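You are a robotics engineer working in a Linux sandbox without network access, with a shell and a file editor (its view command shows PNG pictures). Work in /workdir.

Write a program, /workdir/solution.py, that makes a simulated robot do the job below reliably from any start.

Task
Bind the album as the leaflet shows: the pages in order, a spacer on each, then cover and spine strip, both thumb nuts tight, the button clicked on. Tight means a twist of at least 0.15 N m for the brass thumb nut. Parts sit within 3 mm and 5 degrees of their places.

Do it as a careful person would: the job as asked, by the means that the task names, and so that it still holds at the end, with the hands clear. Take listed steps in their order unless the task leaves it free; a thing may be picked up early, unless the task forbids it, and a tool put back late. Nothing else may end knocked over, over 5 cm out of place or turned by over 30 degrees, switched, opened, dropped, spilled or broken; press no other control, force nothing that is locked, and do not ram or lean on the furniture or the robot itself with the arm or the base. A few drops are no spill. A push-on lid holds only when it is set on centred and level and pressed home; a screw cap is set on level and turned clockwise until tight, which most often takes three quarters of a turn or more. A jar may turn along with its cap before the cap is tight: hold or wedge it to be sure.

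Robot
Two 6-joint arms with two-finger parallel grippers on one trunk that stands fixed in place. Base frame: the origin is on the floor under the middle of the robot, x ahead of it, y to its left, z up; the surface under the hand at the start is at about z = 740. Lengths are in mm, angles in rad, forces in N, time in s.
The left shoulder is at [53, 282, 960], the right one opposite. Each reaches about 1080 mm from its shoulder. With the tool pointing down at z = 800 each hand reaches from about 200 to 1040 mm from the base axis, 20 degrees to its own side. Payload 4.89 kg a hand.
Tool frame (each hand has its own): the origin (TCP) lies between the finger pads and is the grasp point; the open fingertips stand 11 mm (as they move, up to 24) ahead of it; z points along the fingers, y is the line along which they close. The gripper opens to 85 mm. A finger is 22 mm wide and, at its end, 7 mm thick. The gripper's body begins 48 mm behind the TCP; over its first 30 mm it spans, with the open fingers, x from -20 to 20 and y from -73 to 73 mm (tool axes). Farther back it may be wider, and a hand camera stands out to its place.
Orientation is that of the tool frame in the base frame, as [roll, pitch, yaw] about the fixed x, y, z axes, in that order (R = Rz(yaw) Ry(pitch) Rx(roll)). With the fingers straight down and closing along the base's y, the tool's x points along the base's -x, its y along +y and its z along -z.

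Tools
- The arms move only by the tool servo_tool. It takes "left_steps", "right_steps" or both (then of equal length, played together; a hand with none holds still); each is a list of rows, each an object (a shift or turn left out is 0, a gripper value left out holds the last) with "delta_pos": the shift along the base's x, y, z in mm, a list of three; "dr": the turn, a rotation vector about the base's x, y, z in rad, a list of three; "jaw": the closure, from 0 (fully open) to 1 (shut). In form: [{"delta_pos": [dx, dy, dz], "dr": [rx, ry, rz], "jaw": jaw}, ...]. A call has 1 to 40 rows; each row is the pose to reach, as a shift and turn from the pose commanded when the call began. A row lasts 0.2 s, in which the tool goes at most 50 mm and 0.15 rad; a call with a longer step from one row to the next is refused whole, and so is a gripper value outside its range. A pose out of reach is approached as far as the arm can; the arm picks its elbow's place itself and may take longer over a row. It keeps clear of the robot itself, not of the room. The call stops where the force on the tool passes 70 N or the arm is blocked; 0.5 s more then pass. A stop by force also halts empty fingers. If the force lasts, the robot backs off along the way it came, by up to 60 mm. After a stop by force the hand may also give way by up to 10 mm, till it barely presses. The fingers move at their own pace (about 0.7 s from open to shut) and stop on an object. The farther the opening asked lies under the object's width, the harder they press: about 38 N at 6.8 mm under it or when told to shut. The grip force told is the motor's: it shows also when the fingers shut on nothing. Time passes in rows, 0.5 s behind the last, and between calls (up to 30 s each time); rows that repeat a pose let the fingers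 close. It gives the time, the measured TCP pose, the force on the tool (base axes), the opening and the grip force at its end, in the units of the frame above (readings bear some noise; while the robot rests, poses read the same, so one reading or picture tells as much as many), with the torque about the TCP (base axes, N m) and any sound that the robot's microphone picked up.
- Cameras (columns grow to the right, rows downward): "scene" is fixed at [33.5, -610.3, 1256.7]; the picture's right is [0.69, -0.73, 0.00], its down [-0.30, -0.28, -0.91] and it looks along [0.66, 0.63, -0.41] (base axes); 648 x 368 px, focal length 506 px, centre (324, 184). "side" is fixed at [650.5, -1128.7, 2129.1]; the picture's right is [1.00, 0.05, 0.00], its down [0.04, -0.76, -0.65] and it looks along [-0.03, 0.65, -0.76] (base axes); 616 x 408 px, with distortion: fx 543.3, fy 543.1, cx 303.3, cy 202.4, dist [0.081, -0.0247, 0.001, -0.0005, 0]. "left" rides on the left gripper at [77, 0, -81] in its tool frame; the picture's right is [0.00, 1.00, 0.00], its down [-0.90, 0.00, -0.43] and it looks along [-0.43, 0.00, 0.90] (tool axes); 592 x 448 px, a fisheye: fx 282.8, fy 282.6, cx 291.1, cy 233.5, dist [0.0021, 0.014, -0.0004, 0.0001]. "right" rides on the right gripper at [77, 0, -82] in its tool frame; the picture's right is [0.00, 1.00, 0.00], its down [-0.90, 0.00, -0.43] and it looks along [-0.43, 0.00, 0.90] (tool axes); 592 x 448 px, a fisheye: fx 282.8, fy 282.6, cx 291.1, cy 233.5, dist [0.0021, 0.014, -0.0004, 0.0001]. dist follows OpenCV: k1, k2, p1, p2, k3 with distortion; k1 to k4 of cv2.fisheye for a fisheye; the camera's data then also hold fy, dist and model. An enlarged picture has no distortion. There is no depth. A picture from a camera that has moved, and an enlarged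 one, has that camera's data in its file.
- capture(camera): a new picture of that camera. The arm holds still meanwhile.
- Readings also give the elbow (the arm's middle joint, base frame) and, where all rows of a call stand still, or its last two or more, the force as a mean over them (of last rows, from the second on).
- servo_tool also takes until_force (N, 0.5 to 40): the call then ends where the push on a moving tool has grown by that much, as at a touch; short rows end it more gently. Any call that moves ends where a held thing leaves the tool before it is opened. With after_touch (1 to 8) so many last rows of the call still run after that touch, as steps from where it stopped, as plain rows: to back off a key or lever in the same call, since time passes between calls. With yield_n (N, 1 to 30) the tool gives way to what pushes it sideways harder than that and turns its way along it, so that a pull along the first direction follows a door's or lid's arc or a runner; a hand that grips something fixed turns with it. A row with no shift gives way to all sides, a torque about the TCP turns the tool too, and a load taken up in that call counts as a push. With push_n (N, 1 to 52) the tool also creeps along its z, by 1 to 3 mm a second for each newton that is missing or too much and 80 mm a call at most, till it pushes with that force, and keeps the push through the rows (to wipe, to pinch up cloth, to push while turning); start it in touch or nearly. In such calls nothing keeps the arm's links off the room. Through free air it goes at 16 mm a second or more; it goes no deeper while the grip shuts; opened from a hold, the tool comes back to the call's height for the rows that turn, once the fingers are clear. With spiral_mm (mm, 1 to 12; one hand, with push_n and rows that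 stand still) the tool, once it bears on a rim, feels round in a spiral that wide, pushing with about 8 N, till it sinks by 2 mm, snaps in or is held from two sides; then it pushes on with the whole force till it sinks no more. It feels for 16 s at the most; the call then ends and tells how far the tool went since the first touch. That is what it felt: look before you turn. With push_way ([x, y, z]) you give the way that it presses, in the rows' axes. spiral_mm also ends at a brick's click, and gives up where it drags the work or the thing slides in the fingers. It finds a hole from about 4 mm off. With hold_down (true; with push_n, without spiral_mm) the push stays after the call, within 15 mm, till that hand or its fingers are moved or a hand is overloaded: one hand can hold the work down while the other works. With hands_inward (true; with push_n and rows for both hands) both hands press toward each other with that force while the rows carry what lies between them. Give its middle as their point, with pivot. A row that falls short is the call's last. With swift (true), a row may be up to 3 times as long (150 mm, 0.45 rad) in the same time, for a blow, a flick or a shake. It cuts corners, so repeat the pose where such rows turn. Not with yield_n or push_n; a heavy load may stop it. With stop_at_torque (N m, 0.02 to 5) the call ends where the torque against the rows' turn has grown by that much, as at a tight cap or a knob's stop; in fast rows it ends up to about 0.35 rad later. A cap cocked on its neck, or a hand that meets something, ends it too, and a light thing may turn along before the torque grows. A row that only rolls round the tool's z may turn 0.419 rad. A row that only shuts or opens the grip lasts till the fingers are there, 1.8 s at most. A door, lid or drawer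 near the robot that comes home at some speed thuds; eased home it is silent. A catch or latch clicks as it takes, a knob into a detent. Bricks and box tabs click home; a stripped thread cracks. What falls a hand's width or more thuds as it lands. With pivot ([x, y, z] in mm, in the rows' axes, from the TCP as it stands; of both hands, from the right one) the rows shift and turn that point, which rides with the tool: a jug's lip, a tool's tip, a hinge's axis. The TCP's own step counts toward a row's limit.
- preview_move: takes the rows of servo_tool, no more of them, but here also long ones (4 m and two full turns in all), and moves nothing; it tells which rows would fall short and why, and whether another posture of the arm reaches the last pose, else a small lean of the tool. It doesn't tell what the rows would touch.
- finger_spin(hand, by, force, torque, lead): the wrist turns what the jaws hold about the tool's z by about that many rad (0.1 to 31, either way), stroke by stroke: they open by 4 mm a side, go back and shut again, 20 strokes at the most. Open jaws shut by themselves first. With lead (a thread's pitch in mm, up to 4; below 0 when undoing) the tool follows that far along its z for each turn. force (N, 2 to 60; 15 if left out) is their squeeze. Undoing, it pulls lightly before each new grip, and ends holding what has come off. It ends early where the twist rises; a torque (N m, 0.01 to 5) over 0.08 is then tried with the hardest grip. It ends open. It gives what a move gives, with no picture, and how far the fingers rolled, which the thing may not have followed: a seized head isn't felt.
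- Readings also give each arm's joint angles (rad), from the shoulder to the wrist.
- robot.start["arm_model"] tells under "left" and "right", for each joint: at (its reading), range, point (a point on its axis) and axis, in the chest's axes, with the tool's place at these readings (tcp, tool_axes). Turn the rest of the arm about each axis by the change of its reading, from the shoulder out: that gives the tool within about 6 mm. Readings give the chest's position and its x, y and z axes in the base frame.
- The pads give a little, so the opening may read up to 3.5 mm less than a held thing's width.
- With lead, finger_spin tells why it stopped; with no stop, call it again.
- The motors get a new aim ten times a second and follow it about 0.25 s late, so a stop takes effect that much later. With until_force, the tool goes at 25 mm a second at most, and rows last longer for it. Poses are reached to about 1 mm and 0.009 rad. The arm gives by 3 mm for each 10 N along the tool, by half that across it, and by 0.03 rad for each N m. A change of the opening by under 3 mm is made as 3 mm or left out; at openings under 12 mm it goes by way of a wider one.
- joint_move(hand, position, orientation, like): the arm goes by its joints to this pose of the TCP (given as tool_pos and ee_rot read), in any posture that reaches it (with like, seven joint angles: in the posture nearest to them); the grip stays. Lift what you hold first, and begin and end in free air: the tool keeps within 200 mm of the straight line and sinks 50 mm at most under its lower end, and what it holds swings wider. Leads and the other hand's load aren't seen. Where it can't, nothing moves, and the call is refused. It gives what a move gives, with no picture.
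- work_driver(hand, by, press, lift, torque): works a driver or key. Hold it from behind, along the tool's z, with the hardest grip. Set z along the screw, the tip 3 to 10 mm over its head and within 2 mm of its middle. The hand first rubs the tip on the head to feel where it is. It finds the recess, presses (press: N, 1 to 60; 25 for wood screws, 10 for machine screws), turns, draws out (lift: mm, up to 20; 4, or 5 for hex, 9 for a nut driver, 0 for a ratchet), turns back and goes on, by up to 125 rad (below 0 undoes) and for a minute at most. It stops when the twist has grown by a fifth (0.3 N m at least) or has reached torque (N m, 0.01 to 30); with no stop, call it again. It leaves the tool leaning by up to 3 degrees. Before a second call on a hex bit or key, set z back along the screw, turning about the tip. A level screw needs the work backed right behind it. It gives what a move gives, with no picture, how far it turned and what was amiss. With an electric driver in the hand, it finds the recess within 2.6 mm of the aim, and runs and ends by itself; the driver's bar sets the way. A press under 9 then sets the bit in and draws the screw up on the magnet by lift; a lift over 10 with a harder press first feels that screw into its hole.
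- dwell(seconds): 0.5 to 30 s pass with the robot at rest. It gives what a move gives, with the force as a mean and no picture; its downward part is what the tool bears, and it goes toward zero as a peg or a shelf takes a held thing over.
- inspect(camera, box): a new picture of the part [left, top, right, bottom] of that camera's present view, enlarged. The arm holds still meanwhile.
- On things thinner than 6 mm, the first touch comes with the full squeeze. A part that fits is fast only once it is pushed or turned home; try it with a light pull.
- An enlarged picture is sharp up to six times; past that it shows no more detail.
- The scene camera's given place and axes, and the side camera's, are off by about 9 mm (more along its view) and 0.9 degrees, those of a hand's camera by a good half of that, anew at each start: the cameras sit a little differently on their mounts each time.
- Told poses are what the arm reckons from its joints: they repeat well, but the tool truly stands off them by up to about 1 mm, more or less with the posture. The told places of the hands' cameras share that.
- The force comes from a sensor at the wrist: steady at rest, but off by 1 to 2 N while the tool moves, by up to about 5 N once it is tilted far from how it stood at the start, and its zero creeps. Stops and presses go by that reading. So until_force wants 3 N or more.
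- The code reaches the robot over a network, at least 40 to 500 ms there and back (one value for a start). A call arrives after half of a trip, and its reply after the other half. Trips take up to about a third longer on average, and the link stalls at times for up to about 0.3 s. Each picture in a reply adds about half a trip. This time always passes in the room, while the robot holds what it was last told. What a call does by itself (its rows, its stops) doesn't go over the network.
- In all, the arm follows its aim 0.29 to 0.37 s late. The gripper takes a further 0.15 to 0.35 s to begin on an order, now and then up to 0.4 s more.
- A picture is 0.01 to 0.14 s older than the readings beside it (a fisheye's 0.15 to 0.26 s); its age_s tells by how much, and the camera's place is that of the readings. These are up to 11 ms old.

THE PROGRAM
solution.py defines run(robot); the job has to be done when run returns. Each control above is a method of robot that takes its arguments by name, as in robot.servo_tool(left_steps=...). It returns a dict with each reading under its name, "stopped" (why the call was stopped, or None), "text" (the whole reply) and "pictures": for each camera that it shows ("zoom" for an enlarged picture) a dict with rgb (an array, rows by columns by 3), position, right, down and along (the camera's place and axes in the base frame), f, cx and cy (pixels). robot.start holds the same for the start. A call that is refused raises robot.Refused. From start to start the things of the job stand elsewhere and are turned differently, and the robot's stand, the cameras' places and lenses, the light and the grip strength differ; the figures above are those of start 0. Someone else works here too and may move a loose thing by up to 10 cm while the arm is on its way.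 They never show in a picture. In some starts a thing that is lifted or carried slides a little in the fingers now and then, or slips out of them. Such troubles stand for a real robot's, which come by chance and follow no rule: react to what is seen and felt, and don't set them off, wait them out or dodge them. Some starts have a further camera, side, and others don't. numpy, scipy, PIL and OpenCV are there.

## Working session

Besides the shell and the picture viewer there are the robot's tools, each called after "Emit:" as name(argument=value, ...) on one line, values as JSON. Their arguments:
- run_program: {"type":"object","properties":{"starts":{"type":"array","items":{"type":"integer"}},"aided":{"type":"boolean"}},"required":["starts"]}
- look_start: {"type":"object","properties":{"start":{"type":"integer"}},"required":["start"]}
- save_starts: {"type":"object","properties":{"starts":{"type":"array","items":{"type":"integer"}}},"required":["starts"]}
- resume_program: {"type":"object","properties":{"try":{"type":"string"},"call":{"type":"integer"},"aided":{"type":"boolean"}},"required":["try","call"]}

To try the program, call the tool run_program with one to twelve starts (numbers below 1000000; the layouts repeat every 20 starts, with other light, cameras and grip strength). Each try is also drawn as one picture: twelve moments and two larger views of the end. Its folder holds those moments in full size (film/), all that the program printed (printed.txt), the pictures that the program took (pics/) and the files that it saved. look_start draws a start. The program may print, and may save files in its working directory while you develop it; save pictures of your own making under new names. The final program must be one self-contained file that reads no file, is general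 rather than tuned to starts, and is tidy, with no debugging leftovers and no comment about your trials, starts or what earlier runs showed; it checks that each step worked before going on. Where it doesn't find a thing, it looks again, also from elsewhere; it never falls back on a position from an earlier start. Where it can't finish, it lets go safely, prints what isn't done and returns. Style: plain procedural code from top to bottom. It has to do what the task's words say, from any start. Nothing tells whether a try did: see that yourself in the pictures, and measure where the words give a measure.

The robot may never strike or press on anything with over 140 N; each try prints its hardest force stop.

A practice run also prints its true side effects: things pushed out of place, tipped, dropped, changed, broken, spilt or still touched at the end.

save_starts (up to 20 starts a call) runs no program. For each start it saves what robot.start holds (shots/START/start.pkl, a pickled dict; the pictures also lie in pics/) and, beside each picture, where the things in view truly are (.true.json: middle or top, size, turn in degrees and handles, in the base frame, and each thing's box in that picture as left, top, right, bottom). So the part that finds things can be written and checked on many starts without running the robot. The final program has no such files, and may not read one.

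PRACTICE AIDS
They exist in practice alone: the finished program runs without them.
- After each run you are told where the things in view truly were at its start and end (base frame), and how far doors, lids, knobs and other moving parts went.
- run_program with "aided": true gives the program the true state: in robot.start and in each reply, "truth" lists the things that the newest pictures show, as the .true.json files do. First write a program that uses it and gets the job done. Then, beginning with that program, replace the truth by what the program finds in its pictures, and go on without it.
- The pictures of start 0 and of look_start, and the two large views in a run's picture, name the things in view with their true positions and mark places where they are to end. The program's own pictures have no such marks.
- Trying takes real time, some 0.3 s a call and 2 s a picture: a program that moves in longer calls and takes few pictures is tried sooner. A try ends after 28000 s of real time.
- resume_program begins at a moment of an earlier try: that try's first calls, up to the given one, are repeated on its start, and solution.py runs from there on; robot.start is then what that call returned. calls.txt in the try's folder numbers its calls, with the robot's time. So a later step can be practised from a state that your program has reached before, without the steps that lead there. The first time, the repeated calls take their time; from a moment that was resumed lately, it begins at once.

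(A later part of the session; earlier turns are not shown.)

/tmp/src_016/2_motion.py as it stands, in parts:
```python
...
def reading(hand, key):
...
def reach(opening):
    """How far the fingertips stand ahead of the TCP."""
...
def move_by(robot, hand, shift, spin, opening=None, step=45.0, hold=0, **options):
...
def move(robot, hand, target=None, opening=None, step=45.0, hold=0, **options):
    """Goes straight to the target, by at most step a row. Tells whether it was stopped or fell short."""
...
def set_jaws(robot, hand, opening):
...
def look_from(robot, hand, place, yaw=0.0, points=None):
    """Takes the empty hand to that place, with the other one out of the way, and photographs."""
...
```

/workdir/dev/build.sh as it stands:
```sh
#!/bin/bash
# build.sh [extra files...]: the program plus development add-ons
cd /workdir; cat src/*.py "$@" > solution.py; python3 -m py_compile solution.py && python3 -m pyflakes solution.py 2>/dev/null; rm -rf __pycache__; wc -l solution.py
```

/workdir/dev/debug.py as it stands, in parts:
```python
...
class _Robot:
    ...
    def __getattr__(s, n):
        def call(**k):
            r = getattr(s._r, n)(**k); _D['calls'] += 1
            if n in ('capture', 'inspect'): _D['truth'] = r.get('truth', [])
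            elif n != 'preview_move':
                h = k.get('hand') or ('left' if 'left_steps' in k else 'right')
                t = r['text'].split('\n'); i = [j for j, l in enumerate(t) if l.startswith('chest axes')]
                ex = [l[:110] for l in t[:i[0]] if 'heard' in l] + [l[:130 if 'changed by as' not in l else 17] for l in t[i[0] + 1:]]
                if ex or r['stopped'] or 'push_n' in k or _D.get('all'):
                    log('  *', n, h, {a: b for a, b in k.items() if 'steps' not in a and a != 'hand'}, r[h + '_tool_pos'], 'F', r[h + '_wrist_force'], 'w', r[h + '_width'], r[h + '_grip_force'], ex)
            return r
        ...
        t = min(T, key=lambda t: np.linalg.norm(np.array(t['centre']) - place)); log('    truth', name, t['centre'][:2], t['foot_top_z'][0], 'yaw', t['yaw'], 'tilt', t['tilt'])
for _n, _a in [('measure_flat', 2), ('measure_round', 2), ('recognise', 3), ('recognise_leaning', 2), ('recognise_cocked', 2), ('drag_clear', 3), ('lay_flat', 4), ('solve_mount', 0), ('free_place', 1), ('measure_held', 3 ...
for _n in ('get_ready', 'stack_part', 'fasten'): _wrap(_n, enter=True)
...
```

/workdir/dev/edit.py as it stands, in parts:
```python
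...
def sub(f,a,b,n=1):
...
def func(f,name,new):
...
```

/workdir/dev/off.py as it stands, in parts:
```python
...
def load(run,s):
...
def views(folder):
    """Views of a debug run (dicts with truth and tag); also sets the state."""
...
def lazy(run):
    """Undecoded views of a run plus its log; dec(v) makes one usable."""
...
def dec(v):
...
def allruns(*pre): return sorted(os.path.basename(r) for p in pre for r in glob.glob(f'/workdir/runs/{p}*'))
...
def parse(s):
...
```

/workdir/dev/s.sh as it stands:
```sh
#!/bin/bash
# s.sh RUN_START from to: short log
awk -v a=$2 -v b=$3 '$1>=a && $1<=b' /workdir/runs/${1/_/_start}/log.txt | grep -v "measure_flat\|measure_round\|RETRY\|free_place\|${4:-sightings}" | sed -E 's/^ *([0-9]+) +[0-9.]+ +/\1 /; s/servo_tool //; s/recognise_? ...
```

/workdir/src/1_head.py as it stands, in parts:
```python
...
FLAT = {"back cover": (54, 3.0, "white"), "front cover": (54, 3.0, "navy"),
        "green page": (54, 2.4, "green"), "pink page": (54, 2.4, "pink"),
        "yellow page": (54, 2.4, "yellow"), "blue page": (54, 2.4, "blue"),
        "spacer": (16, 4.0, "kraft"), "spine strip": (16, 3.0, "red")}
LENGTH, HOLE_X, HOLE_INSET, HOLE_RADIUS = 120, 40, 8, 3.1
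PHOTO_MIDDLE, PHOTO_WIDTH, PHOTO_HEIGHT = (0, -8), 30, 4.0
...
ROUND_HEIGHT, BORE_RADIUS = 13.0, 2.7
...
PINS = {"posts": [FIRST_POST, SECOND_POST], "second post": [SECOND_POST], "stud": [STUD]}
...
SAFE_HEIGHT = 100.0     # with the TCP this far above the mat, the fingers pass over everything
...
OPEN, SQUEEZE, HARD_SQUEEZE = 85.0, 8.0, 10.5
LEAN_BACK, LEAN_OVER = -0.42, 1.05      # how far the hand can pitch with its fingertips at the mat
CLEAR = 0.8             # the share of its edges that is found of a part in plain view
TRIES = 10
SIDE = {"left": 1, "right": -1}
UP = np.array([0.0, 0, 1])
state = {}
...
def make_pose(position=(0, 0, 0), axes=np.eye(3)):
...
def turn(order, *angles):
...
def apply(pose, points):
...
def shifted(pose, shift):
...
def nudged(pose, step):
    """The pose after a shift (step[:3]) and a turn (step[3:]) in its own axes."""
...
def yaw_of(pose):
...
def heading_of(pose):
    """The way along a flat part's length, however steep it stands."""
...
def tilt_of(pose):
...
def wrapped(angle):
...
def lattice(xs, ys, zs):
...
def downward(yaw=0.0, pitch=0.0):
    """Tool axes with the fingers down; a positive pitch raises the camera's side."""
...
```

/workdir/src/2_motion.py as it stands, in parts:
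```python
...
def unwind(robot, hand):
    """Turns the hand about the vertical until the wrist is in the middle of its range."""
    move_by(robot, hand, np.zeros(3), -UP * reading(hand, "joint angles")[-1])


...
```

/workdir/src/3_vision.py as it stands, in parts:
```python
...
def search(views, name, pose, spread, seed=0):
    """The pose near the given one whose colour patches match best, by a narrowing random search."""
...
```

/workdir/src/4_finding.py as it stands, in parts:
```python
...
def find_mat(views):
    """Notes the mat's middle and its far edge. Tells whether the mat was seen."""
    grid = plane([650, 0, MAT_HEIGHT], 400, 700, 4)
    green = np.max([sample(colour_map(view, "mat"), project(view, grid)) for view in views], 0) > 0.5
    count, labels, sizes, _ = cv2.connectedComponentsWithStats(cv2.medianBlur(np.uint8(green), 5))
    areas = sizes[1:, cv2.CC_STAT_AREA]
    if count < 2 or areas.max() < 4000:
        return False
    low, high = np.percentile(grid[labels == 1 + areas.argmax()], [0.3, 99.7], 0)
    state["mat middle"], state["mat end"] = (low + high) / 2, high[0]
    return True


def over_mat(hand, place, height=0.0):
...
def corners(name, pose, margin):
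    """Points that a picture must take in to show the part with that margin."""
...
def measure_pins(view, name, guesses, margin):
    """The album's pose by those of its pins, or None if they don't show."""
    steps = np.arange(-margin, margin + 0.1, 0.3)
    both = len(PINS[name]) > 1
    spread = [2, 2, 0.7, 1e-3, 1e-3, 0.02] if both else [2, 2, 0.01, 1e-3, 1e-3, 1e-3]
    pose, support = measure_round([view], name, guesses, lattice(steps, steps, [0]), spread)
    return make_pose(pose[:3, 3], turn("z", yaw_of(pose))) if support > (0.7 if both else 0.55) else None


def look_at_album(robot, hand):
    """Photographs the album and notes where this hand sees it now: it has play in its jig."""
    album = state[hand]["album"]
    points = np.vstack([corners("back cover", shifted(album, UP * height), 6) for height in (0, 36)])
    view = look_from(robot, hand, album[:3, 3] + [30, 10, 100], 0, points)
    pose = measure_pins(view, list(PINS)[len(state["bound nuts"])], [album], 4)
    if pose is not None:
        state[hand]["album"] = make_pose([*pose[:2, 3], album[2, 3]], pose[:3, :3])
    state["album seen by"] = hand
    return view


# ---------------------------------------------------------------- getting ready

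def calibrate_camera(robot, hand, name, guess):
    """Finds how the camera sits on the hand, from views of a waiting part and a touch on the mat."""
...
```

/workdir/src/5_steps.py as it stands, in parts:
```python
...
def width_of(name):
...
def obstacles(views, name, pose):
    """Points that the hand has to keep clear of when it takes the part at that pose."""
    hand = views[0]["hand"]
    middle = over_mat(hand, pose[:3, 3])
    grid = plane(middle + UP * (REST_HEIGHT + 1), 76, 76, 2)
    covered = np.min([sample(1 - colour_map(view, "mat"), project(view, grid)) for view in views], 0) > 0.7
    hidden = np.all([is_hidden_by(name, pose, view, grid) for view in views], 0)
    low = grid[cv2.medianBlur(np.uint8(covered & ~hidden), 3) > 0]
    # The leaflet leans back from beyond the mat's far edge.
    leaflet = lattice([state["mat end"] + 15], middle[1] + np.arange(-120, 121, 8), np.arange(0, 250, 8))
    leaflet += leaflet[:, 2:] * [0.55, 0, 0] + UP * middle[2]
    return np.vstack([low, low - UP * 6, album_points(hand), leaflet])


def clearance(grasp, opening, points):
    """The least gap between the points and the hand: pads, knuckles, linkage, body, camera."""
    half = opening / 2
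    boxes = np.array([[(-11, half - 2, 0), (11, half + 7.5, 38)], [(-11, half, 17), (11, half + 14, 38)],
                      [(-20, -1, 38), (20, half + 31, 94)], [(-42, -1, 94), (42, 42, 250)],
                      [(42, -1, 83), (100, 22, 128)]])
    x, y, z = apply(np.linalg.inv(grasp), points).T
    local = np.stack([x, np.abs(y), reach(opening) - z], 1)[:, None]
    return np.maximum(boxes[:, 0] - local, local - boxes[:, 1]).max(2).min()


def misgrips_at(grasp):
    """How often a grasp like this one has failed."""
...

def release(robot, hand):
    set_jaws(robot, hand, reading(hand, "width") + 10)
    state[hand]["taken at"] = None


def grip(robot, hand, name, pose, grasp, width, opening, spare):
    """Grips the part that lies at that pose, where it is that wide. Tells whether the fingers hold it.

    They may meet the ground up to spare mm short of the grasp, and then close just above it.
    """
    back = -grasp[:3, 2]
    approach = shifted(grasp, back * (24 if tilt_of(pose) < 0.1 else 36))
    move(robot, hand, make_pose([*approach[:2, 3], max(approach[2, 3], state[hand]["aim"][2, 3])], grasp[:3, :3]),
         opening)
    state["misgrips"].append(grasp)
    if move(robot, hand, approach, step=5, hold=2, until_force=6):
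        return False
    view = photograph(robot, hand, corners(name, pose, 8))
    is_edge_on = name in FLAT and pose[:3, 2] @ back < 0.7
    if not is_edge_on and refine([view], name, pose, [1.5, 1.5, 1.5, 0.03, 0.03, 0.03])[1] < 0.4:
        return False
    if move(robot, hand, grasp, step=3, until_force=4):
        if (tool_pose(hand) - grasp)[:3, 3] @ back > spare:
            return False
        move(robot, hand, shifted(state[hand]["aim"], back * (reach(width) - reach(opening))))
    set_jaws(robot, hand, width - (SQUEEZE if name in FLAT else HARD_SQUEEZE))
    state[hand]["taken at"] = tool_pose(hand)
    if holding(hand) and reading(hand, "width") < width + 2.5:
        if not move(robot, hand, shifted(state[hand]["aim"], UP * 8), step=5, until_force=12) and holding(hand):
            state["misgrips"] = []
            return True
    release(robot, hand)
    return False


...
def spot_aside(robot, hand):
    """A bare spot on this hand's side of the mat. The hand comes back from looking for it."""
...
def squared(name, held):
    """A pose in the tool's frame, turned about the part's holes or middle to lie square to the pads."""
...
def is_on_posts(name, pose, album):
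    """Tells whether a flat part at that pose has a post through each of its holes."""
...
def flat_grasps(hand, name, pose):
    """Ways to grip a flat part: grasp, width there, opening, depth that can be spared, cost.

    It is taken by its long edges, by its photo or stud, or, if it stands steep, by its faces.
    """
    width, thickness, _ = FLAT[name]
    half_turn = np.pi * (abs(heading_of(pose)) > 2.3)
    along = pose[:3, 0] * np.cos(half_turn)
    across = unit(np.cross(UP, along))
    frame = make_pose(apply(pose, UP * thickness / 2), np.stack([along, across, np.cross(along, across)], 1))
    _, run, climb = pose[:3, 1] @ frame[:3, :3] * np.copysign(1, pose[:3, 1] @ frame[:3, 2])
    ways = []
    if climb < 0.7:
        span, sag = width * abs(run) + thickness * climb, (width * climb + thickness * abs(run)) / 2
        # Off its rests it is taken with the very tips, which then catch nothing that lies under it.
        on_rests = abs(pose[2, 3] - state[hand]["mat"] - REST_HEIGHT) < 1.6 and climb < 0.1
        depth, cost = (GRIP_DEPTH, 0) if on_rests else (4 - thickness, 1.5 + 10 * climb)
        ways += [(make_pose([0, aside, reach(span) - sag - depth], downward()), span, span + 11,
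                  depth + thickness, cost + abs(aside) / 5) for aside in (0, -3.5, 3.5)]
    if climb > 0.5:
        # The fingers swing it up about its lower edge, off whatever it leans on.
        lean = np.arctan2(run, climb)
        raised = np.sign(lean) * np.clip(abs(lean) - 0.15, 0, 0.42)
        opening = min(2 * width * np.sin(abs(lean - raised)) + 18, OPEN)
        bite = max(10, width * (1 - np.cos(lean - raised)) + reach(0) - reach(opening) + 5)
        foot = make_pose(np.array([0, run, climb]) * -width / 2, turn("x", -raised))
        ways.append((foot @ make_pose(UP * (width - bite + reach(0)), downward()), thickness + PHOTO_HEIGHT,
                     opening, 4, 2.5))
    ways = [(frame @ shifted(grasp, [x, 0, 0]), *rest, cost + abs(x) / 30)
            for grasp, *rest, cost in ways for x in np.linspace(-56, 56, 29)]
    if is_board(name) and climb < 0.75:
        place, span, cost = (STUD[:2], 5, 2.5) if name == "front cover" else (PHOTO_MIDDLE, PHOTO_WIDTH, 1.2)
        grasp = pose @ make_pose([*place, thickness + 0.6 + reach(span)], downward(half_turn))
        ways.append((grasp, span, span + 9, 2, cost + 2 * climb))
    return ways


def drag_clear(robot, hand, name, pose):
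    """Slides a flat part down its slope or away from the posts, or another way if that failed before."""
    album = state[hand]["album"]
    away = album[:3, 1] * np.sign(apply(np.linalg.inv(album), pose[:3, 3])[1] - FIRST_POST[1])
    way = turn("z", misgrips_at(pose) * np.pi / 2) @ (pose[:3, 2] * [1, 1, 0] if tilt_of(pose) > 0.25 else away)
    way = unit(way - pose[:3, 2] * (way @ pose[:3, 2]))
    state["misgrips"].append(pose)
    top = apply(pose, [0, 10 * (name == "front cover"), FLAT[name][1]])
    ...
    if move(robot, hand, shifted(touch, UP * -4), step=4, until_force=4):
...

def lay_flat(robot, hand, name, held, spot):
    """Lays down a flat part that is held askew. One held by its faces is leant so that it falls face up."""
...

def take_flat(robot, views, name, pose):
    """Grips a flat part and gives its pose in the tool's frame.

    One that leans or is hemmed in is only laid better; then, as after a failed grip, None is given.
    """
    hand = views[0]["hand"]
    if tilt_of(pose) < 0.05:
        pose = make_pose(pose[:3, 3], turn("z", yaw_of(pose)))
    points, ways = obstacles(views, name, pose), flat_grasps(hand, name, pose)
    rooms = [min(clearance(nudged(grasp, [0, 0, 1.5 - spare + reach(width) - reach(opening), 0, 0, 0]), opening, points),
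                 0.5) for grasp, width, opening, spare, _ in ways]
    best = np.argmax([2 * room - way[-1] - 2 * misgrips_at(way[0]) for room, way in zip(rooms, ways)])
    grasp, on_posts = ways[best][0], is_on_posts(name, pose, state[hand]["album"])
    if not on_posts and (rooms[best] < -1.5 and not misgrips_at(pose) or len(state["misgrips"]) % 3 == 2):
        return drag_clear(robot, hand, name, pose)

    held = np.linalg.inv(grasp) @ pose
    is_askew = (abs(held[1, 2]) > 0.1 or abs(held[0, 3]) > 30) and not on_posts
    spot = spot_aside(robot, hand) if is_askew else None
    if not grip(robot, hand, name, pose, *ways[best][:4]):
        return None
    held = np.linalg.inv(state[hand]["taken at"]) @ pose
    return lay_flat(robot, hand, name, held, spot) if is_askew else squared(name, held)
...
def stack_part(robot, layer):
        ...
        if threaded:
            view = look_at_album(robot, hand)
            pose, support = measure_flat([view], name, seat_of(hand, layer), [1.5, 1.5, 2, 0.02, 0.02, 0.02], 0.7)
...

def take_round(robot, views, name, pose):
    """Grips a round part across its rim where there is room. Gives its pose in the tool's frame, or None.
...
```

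Emit:
resume_program(try="017_start26", call=707, aided=true)

```text
start 26: the program ran to its end; ended at 1648 s after 5 calls; force stops 0; side effects: album button is still touched; picture: runs/018_start26/film.png
truly, at the start (base frame, mm): green album page middle [683.0, 295.0, 762.0], turned -90.0 degrees; kraft spacer middle [683.0, -280.0, 761.0], turned -90.0 degrees; pink album page middle [578.0, 95.0, 762.0], turned -90.0 degrees; kraft spacer middle [683.0, -327.0, 761.0], turned -90.0 degrees; yellow album page middle [711.0, 145.0, 762.0], turned -90.0 degrees; kraft spacer middle [683.0, -374.0, 761.0], turned -90.0 degrees; blue album page middle [578.0, 195.0, 762.0], turned -90.0 degrees; kraft spacer middle [711.0, -233.0, 761.0], turned -90.0 degrees; album front cover middle [578.0, -155.0, 764.0], turned -90.0 degrees; red spine strip middle [578.0, -230.0, 760.0], turned -90.0 degrees; brass thumb nut middle [716.0, -186.0, 755.0], turned 120.0 degrees; brass thumb nut middle [750.0, -12.0, 755.0], turned -175.0 degrees; ivory cover button middle [688.0, -6.0, 755.0], turned 150.0 degrees; album back cover middle [553.0, -30.0, 783.0], turned -90.0 degrees; album project board middle [623.0, -30.0, 752.0], turned -90.0 degrees; album leaflet middle [893.0, -30.0, 873.0], turned -90.0 degrees
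truly, at the end (base frame, mm): green album page middle [553.0, -30.0, 767.0], turned -89.0 degrees; kraft spacer middle [552.0, -11.0, 768.0], turned -90.0 degrees; pink album page middle [553.0, -30.0, 774.0], turned -89.0 degrees; kraft spacer middle [552.0, -11.0, 775.0], turned -89.0 degrees; yellow album page middle [552.0, -30.0, 780.0], turned -90.0 degrees; kraft spacer middle [552.0, -10.0, 781.0], turned -90.0 degrees; blue album page middle [553.0, -29.0, 787.0], turned -89.0 degrees; kraft spacer middle [552.0, -11.0, 788.0], turned -90.0 degrees; album front cover middle [552.0, -29.0, 795.0], turned -90.0 degrees; red spine strip middle [552.0, -10.0, 794.0], turned -90.0 degrees; brass thumb nut middle [593.0, -10.0, 802.0], turned 70.0 degrees; brass thumb nut middle [513.0, -11.0, 802.0], turned 137.0 degrees; ivory cover button middle [562.0, -336.0, 820.0], turned -67.0 degrees; album back cover middle [553.0, -30.0, 783.0], turned -90.0 degrees; album project board middle [623.0, -30.0, 752.0], turned -90.0 degrees; album leaflet middle [893.0, -30.0, 873.0], turned -90.0 degrees
[ 0.   0.  53.6] [0. 0. 0.] False [3.1 0.  1.5] [0.4 0.4 0.  1.9 2.3 1.6 2. ] 33.5 20.8 []
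[  28.3 -245.6   -0.1] [0. 0. 0.] False [ 3.1 -0.   1.5] [-0.1  0.3  0.   2.1  2.4  1.6  1.6] 33.1 20.8 []
[ 0.2  0.1 -1.4] [0. 0. 0.] False [3.1 0.  1.5] [-0.1  0.3  0.   2.1  2.4  1.6  1.6] 33.0 20.8 []
[0. 0. 0.] [-0.  -0.  -1.6] True [-3.1 -0.  -0. ] [-0.1  0.3  0.   2.1  2.4  1.6  3.1] 33.2 20.8 ['right hand out of reach, approached as far as the arm can: row 12 (row 12: joint 6 at its end (1 is at the shoulder); short by 2.0 mm and 0.087 rad)']
[-0.1  2.5 -0.3] [-0.8 -0.8 -1.4] True [-3.1 -0.  -0. ] [-0.1  0.3  0.   2.1  2.4  1.6  3.1] 32.8 20.8 ['right hand out of reach, approached as far as the arm can: row 1 (row 1: joint 6 at its end (1 is at the shoulder); short by 1.0 mm and 0.14 rad)']
   5 1647.8 END real 15 s, cpu 2 s ; retries: []
```

```bash
cd /workdir; rm -rf /tmp/src_017; cp -r src /tmp/src_017; cat > /tmp/e.py <<'E'
exec(open('/workdir/dev/edit.py').read())
sub('2_motion.py','''    move_by(robot, hand, np.zeros(3), -UP * reading(hand, "joint angles")[-1])''','''    move_by(robot, hand, np.zeros(3), UP * -SIDE[hand] * reading(hand, "joint angles")[-1])''')
sub('dev/debug.py',"if 'heard' in l]","if 'heard' in l or 'out of reach' in l]")
func('5_steps.py','clearance','''
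def clearance(grasp, opening, points):
    """The least gap between the points and the hand: pads, their backs, knuckles, linkage, body, camera."""
    half = opening / 2
    boxes = np.array([[(-11, half, 0), (11, half + 8, 38)], [(-11, half, 4), (11, half + 11, 38)],
                      [(-11, half, 17), (11, half + 14, 38)], [(-20, -1, 38), (20, half + 31, 94)],
                      [(-42, -1, 94), (42, 42, 250)], [(42, -1, 83), (100, 22, 128)]])
    x, y, z = apply(np.linalg.inv(grasp), points).T
    local = np.stack([x, np.abs(y), reach(opening) - z], 1)[:, None]
    return np.maximum(boxes[:, 0] - local, local - boxes[:, 1]).max(2).min()
''')
sub('5_steps.py','''def release(robot, hand):''','''def best_way(ways, points):
    """The best of the ways to grip (grasp, width there, depth that can be spared, cost), with its room.

    Gives the grasp, the width, the opening to come with and the spare depth.
    """
    rated = []
    for grasp, width, spare, cost in ways:
        for opening in (min(width + 11, OPEN), min(width + 5, OPEN)):
            shallow = nudged(grasp, [0, 0, 1.5 - spare + reach(width) - reach(opening), 0, 0, 0])
            room = min(clearance(shallow, opening, points), 2.5)
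            merit = room + 2 * min(room, 0) + (opening - width) / 8 - cost - 2 * misgrips_at(grasp)
            rated.append((merit, (grasp, width, opening, spare), room))
    return max(rated, key=lambda each: each[0])[1:]


def is_stuck(pose, room):
    """Tells whether a part is better moved than gripped: it is hemmed in, or grips keep failing."""
    return room < -1 and not misgrips_at(pose) or len(state["misgrips"]) % 3 == 2


def drag_clear(robot, hand, name, pose, points):
    """Slides a part toward free room under the shut fingertips, or another way if that failed before."""
    if name in FLAT:
        frame, half, top = pose, [LENGTH / 2, width_of(name) / 2], [0, 10 * (name == "front cover"), FLAT[name][1]]
    else:
        frame, half, top = make_pose(apply(pose, UP * ROUND_HEIGHT / 2) - UP * 6), [9, 9], UP * 12
    local, ways = apply(np.linalg.inv(frame), points), [turn("z", k * np.pi / 4)[:, 0] for k in range(8)]
    gaps = [sum(np.min((np.abs(local[local[:, 2] > 0] - way * far)[:, :2] - half).max(1), initial=15)
                for far in (4, 12, 24)) - 30 * frame[2, :3] @ way for way in ways]
    way = frame[:3, :3] @ ways[(np.argmax(gaps) + 2 * misgrips_at(pose)) % 8]
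    touches = [make_pose(apply(frame, top) + way * ahead + UP * reach(0), downward(wrapped(2 * yaw) / 2))
               for ahead, yaw, _ in lattice([0, 7], heading_of(frame) + np.array([0, np.pi / 2]), [0])]
    touch = max(touches, key=lambda each: min(clearance(each, 0, points), 1))
    state["misgrips"].append(pose)
    move(robot, hand, make_pose(over_mat(hand, touch[:3, 3], SAFE_HEIGHT), touch[:3, :3]), 0, hold=5)
    if move(robot, hand, shifted(touch, UP * -4), step=4, until_force=4):
        # A harder push would slide the whole mat.
        move(robot, hand, shifted(state[hand]["aim"], UP * -1.2))
        move(robot, hand, shifted(state[hand]["aim"], way * 24), step=1.5, until_force=5.5)


def release(robot, hand):''')
s=open('/workdir/src/5_steps.py').read(); i=s.rindex('def drag_clear'); j=s.index('def lay_flat'); open('/workdir/src/5_steps.py','w').write(s[:i]+s[j:])
sub('5_steps.py','grasp, width there, opening, depth that can be spared, cost.','grasp, width there, depth that can be spared, cost.')
sub('5_steps.py','''        ways += [(make_pose([0, aside, reach(span) - sag - depth], downward()), span, span + 11,
                  depth + thickness, cost + abs(aside) / 5) for aside in (0, -3.5, 3.5)]
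''','''        ways.append((make_pose(UP * (reach(span) - sag - depth), downward()), span, depth + thickness, cost))
''')
sub('5_steps.py','''        opening = min(2 * width * np.sin(abs(lean - raised)) + 18, OPEN)
        bite = max(10, width * (1 - np.cos(lean - raised)) + reach(0) - reach(opening) + 5)
''','''        span = 2 * width * np.sin(abs(lean - raised)) + 9
        bite = max(10, width * (1 - np.cos(lean - raised)) + reach(0) - reach(span + 11) + 5)
''')
sub('5_steps.py','''downward()), thickness + PHOTO_HEIGHT,
                     opening, 4, 2.5))''','''downward()), span, 4, 2.5))''')
sub('5_steps.py','ways.append((grasp, span, span + 9, 2, cost + 2 * climb))','ways.append((grasp, span, 2, cost + 2 * climb))')
sub('5_steps.py','''    set_jaws(robot, hand, width - (SQUEEZE if name in FLAT else HARD_SQUEEZE))
''','''    width = FLAT[name][1] + PHOTO_HEIGHT if is_edge_on else width
    set_jaws(robot, hand, width - (SQUEEZE if name in FLAT else HARD_SQUEEZE))
''')
sub('5_steps.py','is_edge_on = name in FLAT and pose[:3, 2] @ back < 0.7','is_edge_on = name in FLAT and pose[:3, 2] @ back < 0.8')
sub('5_steps.py','    if climb < 0.7:\n','    if climb < 0.55:\n')
func('5_steps.py','take_flat','''
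def take_flat(robot, views, name, pose):
    """Grips a flat part and gives its pose in the tool's frame.

    One that leans or is hemmed in is only laid better; then, as after a failed grip, None is given.
    """
    hand = views[0]["hand"]
    if tilt_of(pose) < 0.05:
        pose = make_pose(pose[:3, 3], turn("z", yaw_of(pose)))
    points, on_posts = obstacles(views, name, pose), is_on_posts(name, pose, state[hand]["album"])
    way, room = best_way(flat_grasps(hand, name, pose), points)
    if is_stuck(pose, room) and not on_posts:
        return drag_clear(robot, hand, name, pose, points)

    held = np.linalg.inv(way[0]) @ pose
    is_askew = (abs(held[1, 2]) > 0.1 or abs(held[0, 3]) > 30) and not on_posts
    spot = spot_aside(robot, hand) if is_askew else None
    if not grip(robot, hand, name, pose, *way):
        return None
    held = np.linalg.inv(state[hand]["taken at"]) @ pose
    return lay_flat(robot, hand, name, held, spot) if is_askew else squared(name, held)
''')
func('5_steps.py','take_round','''
def round_grasps(hand, name, pose):
    """Ways to grip a round part across its rim: grasp, width there, depth that can be spared, cost.

    One that doesn't stand upright is best taken so that it can be tipped over toward upright.
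    """
    tilt, axis, yaws = tilt_of(pose), pose[:3, 2], np.radians(np.arange(-90, 91, 15))
    if tilt < 0.35:
        ways = [(yaw, 0, 4, abs(yaw) / 2) for yaw in yaws]
    elif tilt > 2.6:
        ways = [(yaw, pitch, 2, abs(yaw) / 2 + 3 * (pitch == 0)) for yaw in yaws for pitch in (LEAN_BACK, 0)]
    else:
        yaw = np.arctan2(-axis[1], -axis[0])
        ways = [(yaw, LEAN_BACK, 3, 0), (yaw, 0, 5, 1), (wrapped(yaw + np.pi), 0, 5, 4)]
        ways = [way for way in ways if abs(SIDE[hand] * way[0] + reading(hand, "joint angles")[0]) < 2.8]
    middle, width = apply(pose, UP * ROUND_HEIGHT / 2), width_of(name)
    return [(nudged(make_pose(middle, downward(yaw, pitch)), [aside, 0, depth - reach(width), 0, 0, 0]),
             width, 4, cost + abs(aside) / 2) for yaw, pitch, depth, cost in ways for aside in (0, -6, 6)]


def take_round(robot, views, name, pose):
    """Grips a round part where there is room and gives its pose in the tool's frame, or None."""
    hand, points = views[0]["hand"], obstacles(views, name, pose)
    way, room = best_way(round_grasps(hand, name, pose), points)
    if is_stuck(pose, room):
        return drag_clear(robot, hand, name, pose, points)
    if grip(robot, hand, name, pose, *way):
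        return squared(name, np.linalg.inv(state[hand]["taken at"]) @ pose)
    return None
''')
sub('1_head.py','TRIES = 10','TRIES = 14')
func('4_finding.py','look_at_album','''
def look_at_album(robot, hand):
    """Photographs the album and notes where this hand sees it now: it has play in its jig, and the mat can slide."""
    album = state[hand]["album"]
    for margin, yaws in [(4, [0])] + [(30, np.arange(-3, 4) * 0.015)] * (not state["bound nuts"]):
        points = np.vstack([corners("back cover", shifted(album, UP * height), margin + 2) for height in (0, 36)])
        view = look_from(robot, hand, album[:3, 3] + [30, 10, 100], 0, points)
        guesses = [nudged(album, [0, 0, 0, 0, 0, yaw]) for yaw in yaws]
        pose = measure_pins(view, list(PINS)[len(state["bound nuts"])], guesses, margin)
        if pose is not None:
            state[hand]["album"] = make_pose([*pose[:2, 3], album[2, 3]], pose[:3, :3])
            break
    state["album seen by"] = hand
    return view
''')
sub('4_finding.py','steps = np.arange(-margin, margin + 0.1, 0.3)','steps = np.arange(-margin, margin + 0.1, max(0.3, margin / 50))')
E
python3 /tmp/e.py; cat > /tmp/c.py <<'E'
exec(open('/workdir/dev/off.py').read())
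from multiprocessing import Pool
def one(r):
    V,L=lazy(r); S=pickle.load(open(f'/workdir/runs/{r}/views.pkl','rb'))['states']; out=[]; first=True
    for i,l in enumerate(L):
        if '>>' in l: first=True; state.update(pickle.loads(S[int(l.split()[0])])); state['misgrips']=[]; n=0
        if ' grip ' in l:
            ok=l.endswith('True'); n+=not ok
            if first or (not ok and n<2):
                name=re.search(r'grip \w+ (.*?) <',l)[1]; pose,grasp=[parse(x) for x in re.findall(r'<.*?>',l)]
                vs=[dec(V[int(n)]) for n in re.findall(r'v(\d+)',[l for l in L[:i] if 'recognise' in l][-1])]; h=vs[0]['hand']; state['reply']={h+'_joint angles':[0]*7}
                way,room=best_way((flat_grasps if name in FLAT else round_grasps)(h,name,pose),obstacles(vs,name,pose)); H=np.linalg.inv(way[0])@pose
                plain=room>2 and abs(H[0,3])<1 and way[2]-way[1]>10 and abs(way[1]-width_of(name))<1
                out.append('.' if first and plain else f"\n{r[9:]}@{l.split()[0]} {name} first={first} ok={ok} x={H[0,3]:.0f} w={way[1]:.0f} o={way[2]:.0f} room={room:.1f} ")
            first=False
    return ''.join(out)
if __name__=='__main__': print(''.join(Pool(2).map(one,allruns('017'))))
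E
timeout 560 python3 /tmp/c.py
```

```text
...........
23@585 nut first=True ok=False x=0 w=23 o=34 room=1.0 ...........
24@459 spine strip first=False ok=False x=8 w=16 o=27 room=2.5 ...........
25@438 nut first=True ok=True x=-3 w=23 o=34 room=2.5 
25@566 button first=True ok=True x=-6 w=21 o=32 room=2.5 ........
26@352 spacer first=False ok=False x=44 w=16 o=27 room=2.5 .............
27@272 spacer first=False ok=False x=32 w=16 o=27 room=2.5 .............
28@333 spacer first=False ok=False x=36 w=16 o=27 room=2.5 .........
33@194 spacer first=False ok=False x=-24 w=16 o=21 room=2.5 ...........
36@564 nut first=True ok=True x=-6 w=23 o=34 room=1.0 .
36@738 button first=False ok=False x=-8 w=21 o=32 room=1.4 
```

```bash
cd /workdir; cat > /tmp/e.py <<'E'
exec(open('/workdir/dev/edit.py').read())
func('5_steps.py','is_stuck','''
def is_stuck(room):
    """Tells whether a part is better moved than gripped now: it is hemmed in, or grips keep failing."""
    return len(state["misgrips"]) % 3 in ((0, 2) if room < -1 else (2,))
''')
sub('5_steps.py','is_stuck(pose, room)','is_stuck(room)',2)
sub('4_finding.py','''"""Notes the mat's middle and its far edge.''','''"""Notes the mat's middle and its corners.''')
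sub('4_finding.py','''state["mat middle"], state["mat end"] = (low + high) / 2, high[0]''','''state["mat middle"], state["mat half"], state["mat end"] = (low + high) / 2, (high - low) / 2, high[0]''')
sub('4_finding.py',"mat's middle and its corners","mat's middle, size and far edge")
sub('5_steps.py','''    hidden = np.all([is_hidden_by''','''    covered &= (np.abs(grid - state["mat middle"]) < state["mat half"])[..., :2].all(2)
    hidden = np.all([is_hidden_by''')
E
python3 /tmp/e.py; W=190 dev/s.sh 017_23 575 600 "sightings\|recognise"; echo; dev/s.sh 017_28 440 476 "sightings\|recognise"; echo;  dev/s.sh 017_24 330 366 "sightings\|recognise"
```

```text
578 truth nut [812.0, -68.0] 749.0 yaw -9.0 tilt 0
585 grip right nut <[811.6 -67.7 748.8] [-0.1 -0. 0.]> <[811.6 -67.6 775.6] [180. 0. 180.]> 23.0 34.0 4 = False
593 truth nut [812.0, -68.0] 749.0 yaw -15.0 tilt 0
599 grip right nut <[811.4 -67.5 748.7] [-0.1 0.1 0.]> <[811.4 -67.5 775.4] [180. 0. 180.]> 23.0 34.0 4 = True

440 truth front cover [578.0, -144.0] 759.0 yaw -93.0 tilt 0
446 grip right front cover <[577.3 -144.1 759.1] [0. 0. -2.9]> <[577.3 -144.1 774.4] [180. 0. 177.1]> 54.0 65.0 8.0 = True
450 measure_held right front cover = <[-0.2 -0.0 16.4] [180. -0.1 -179.9]>
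453 measure_held right front cover = <[-0.1 -0.0 16.5] [-180. 0. -179.9]>
454 thread right 8 = True
463 truth front cover [554.0, -30.0] 789.0 yaw -90.0 tilt 5
469 grip right front cover <[553.7 -29.4 791.3] [4.5 -0.2 -0.5]> <[553.7 -29.5 808.4] [180. 0.2 179.5]> 54.0 65.0 4.0 = True
471 measure_held right front cover = <[0.1 -0.1 15.3] [180. -0. -179.9]>
474 measure_held right front cover = <[-0.1 -0.0 15.4] [180. -0.3 -180.]>
475 thread right 8 = True

331 grip right spacer <[811.0 -233.0 759.7] [0. 0. -0.2]> <[811.0 -233.0 779.0] [-180. 0. 179.8]> 16.0 27.0 9.0 = True
335 measure_held right spacer = <[0.9 -0.1 18.5] [180. -0.7 -179.8]>
338 measure_held right spacer = <[0.7 -0.1 18.8] [180. -0.5 -179.7]>
339 thread right 7 = True
349 truth spacer [655.0, -11.0] 793.0 yaw -90.0 tilt 0
355 grip left spacer <[654.1 -11.3 792.5] [0. 0. -0.]> <[654.1 -11.3 816.8] [180. 0. 180.]> 16.0 27.0 4.0 = True
357 measure_held left spacer = <[0.8 -0.1 23.3] [-180. -0.2 179.9]>
359 * left {'uf': 4} [654.1, -11.0, 816.8] F [0.7, 0.5, 1.1] w 15.8 28.3 ['row 7 ']
360 measure_held left spacer = <[0.7 -0.1 23.1] [-180. -0.4 180.]>
363 measure_held left spacer = <[0.9 -0.1 23.1] [-180. -0.3 180.]>
364 thread left 7 = True
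```

```bash
cd /workdir; sed -i "s/('drag_clear', 3),/('drag_clear', 3), ('best_way', 0),/" dev/debug.py; sed -i "s/print(_L\[-1\], '; retries:', .*/print(_L[-1], '; retries:', sum('RETRY' in l for l in _L))/" dev/debug.py; dev/build.sh dev/debug.py dev/drops.py
```

```text
1498 solution.py
```

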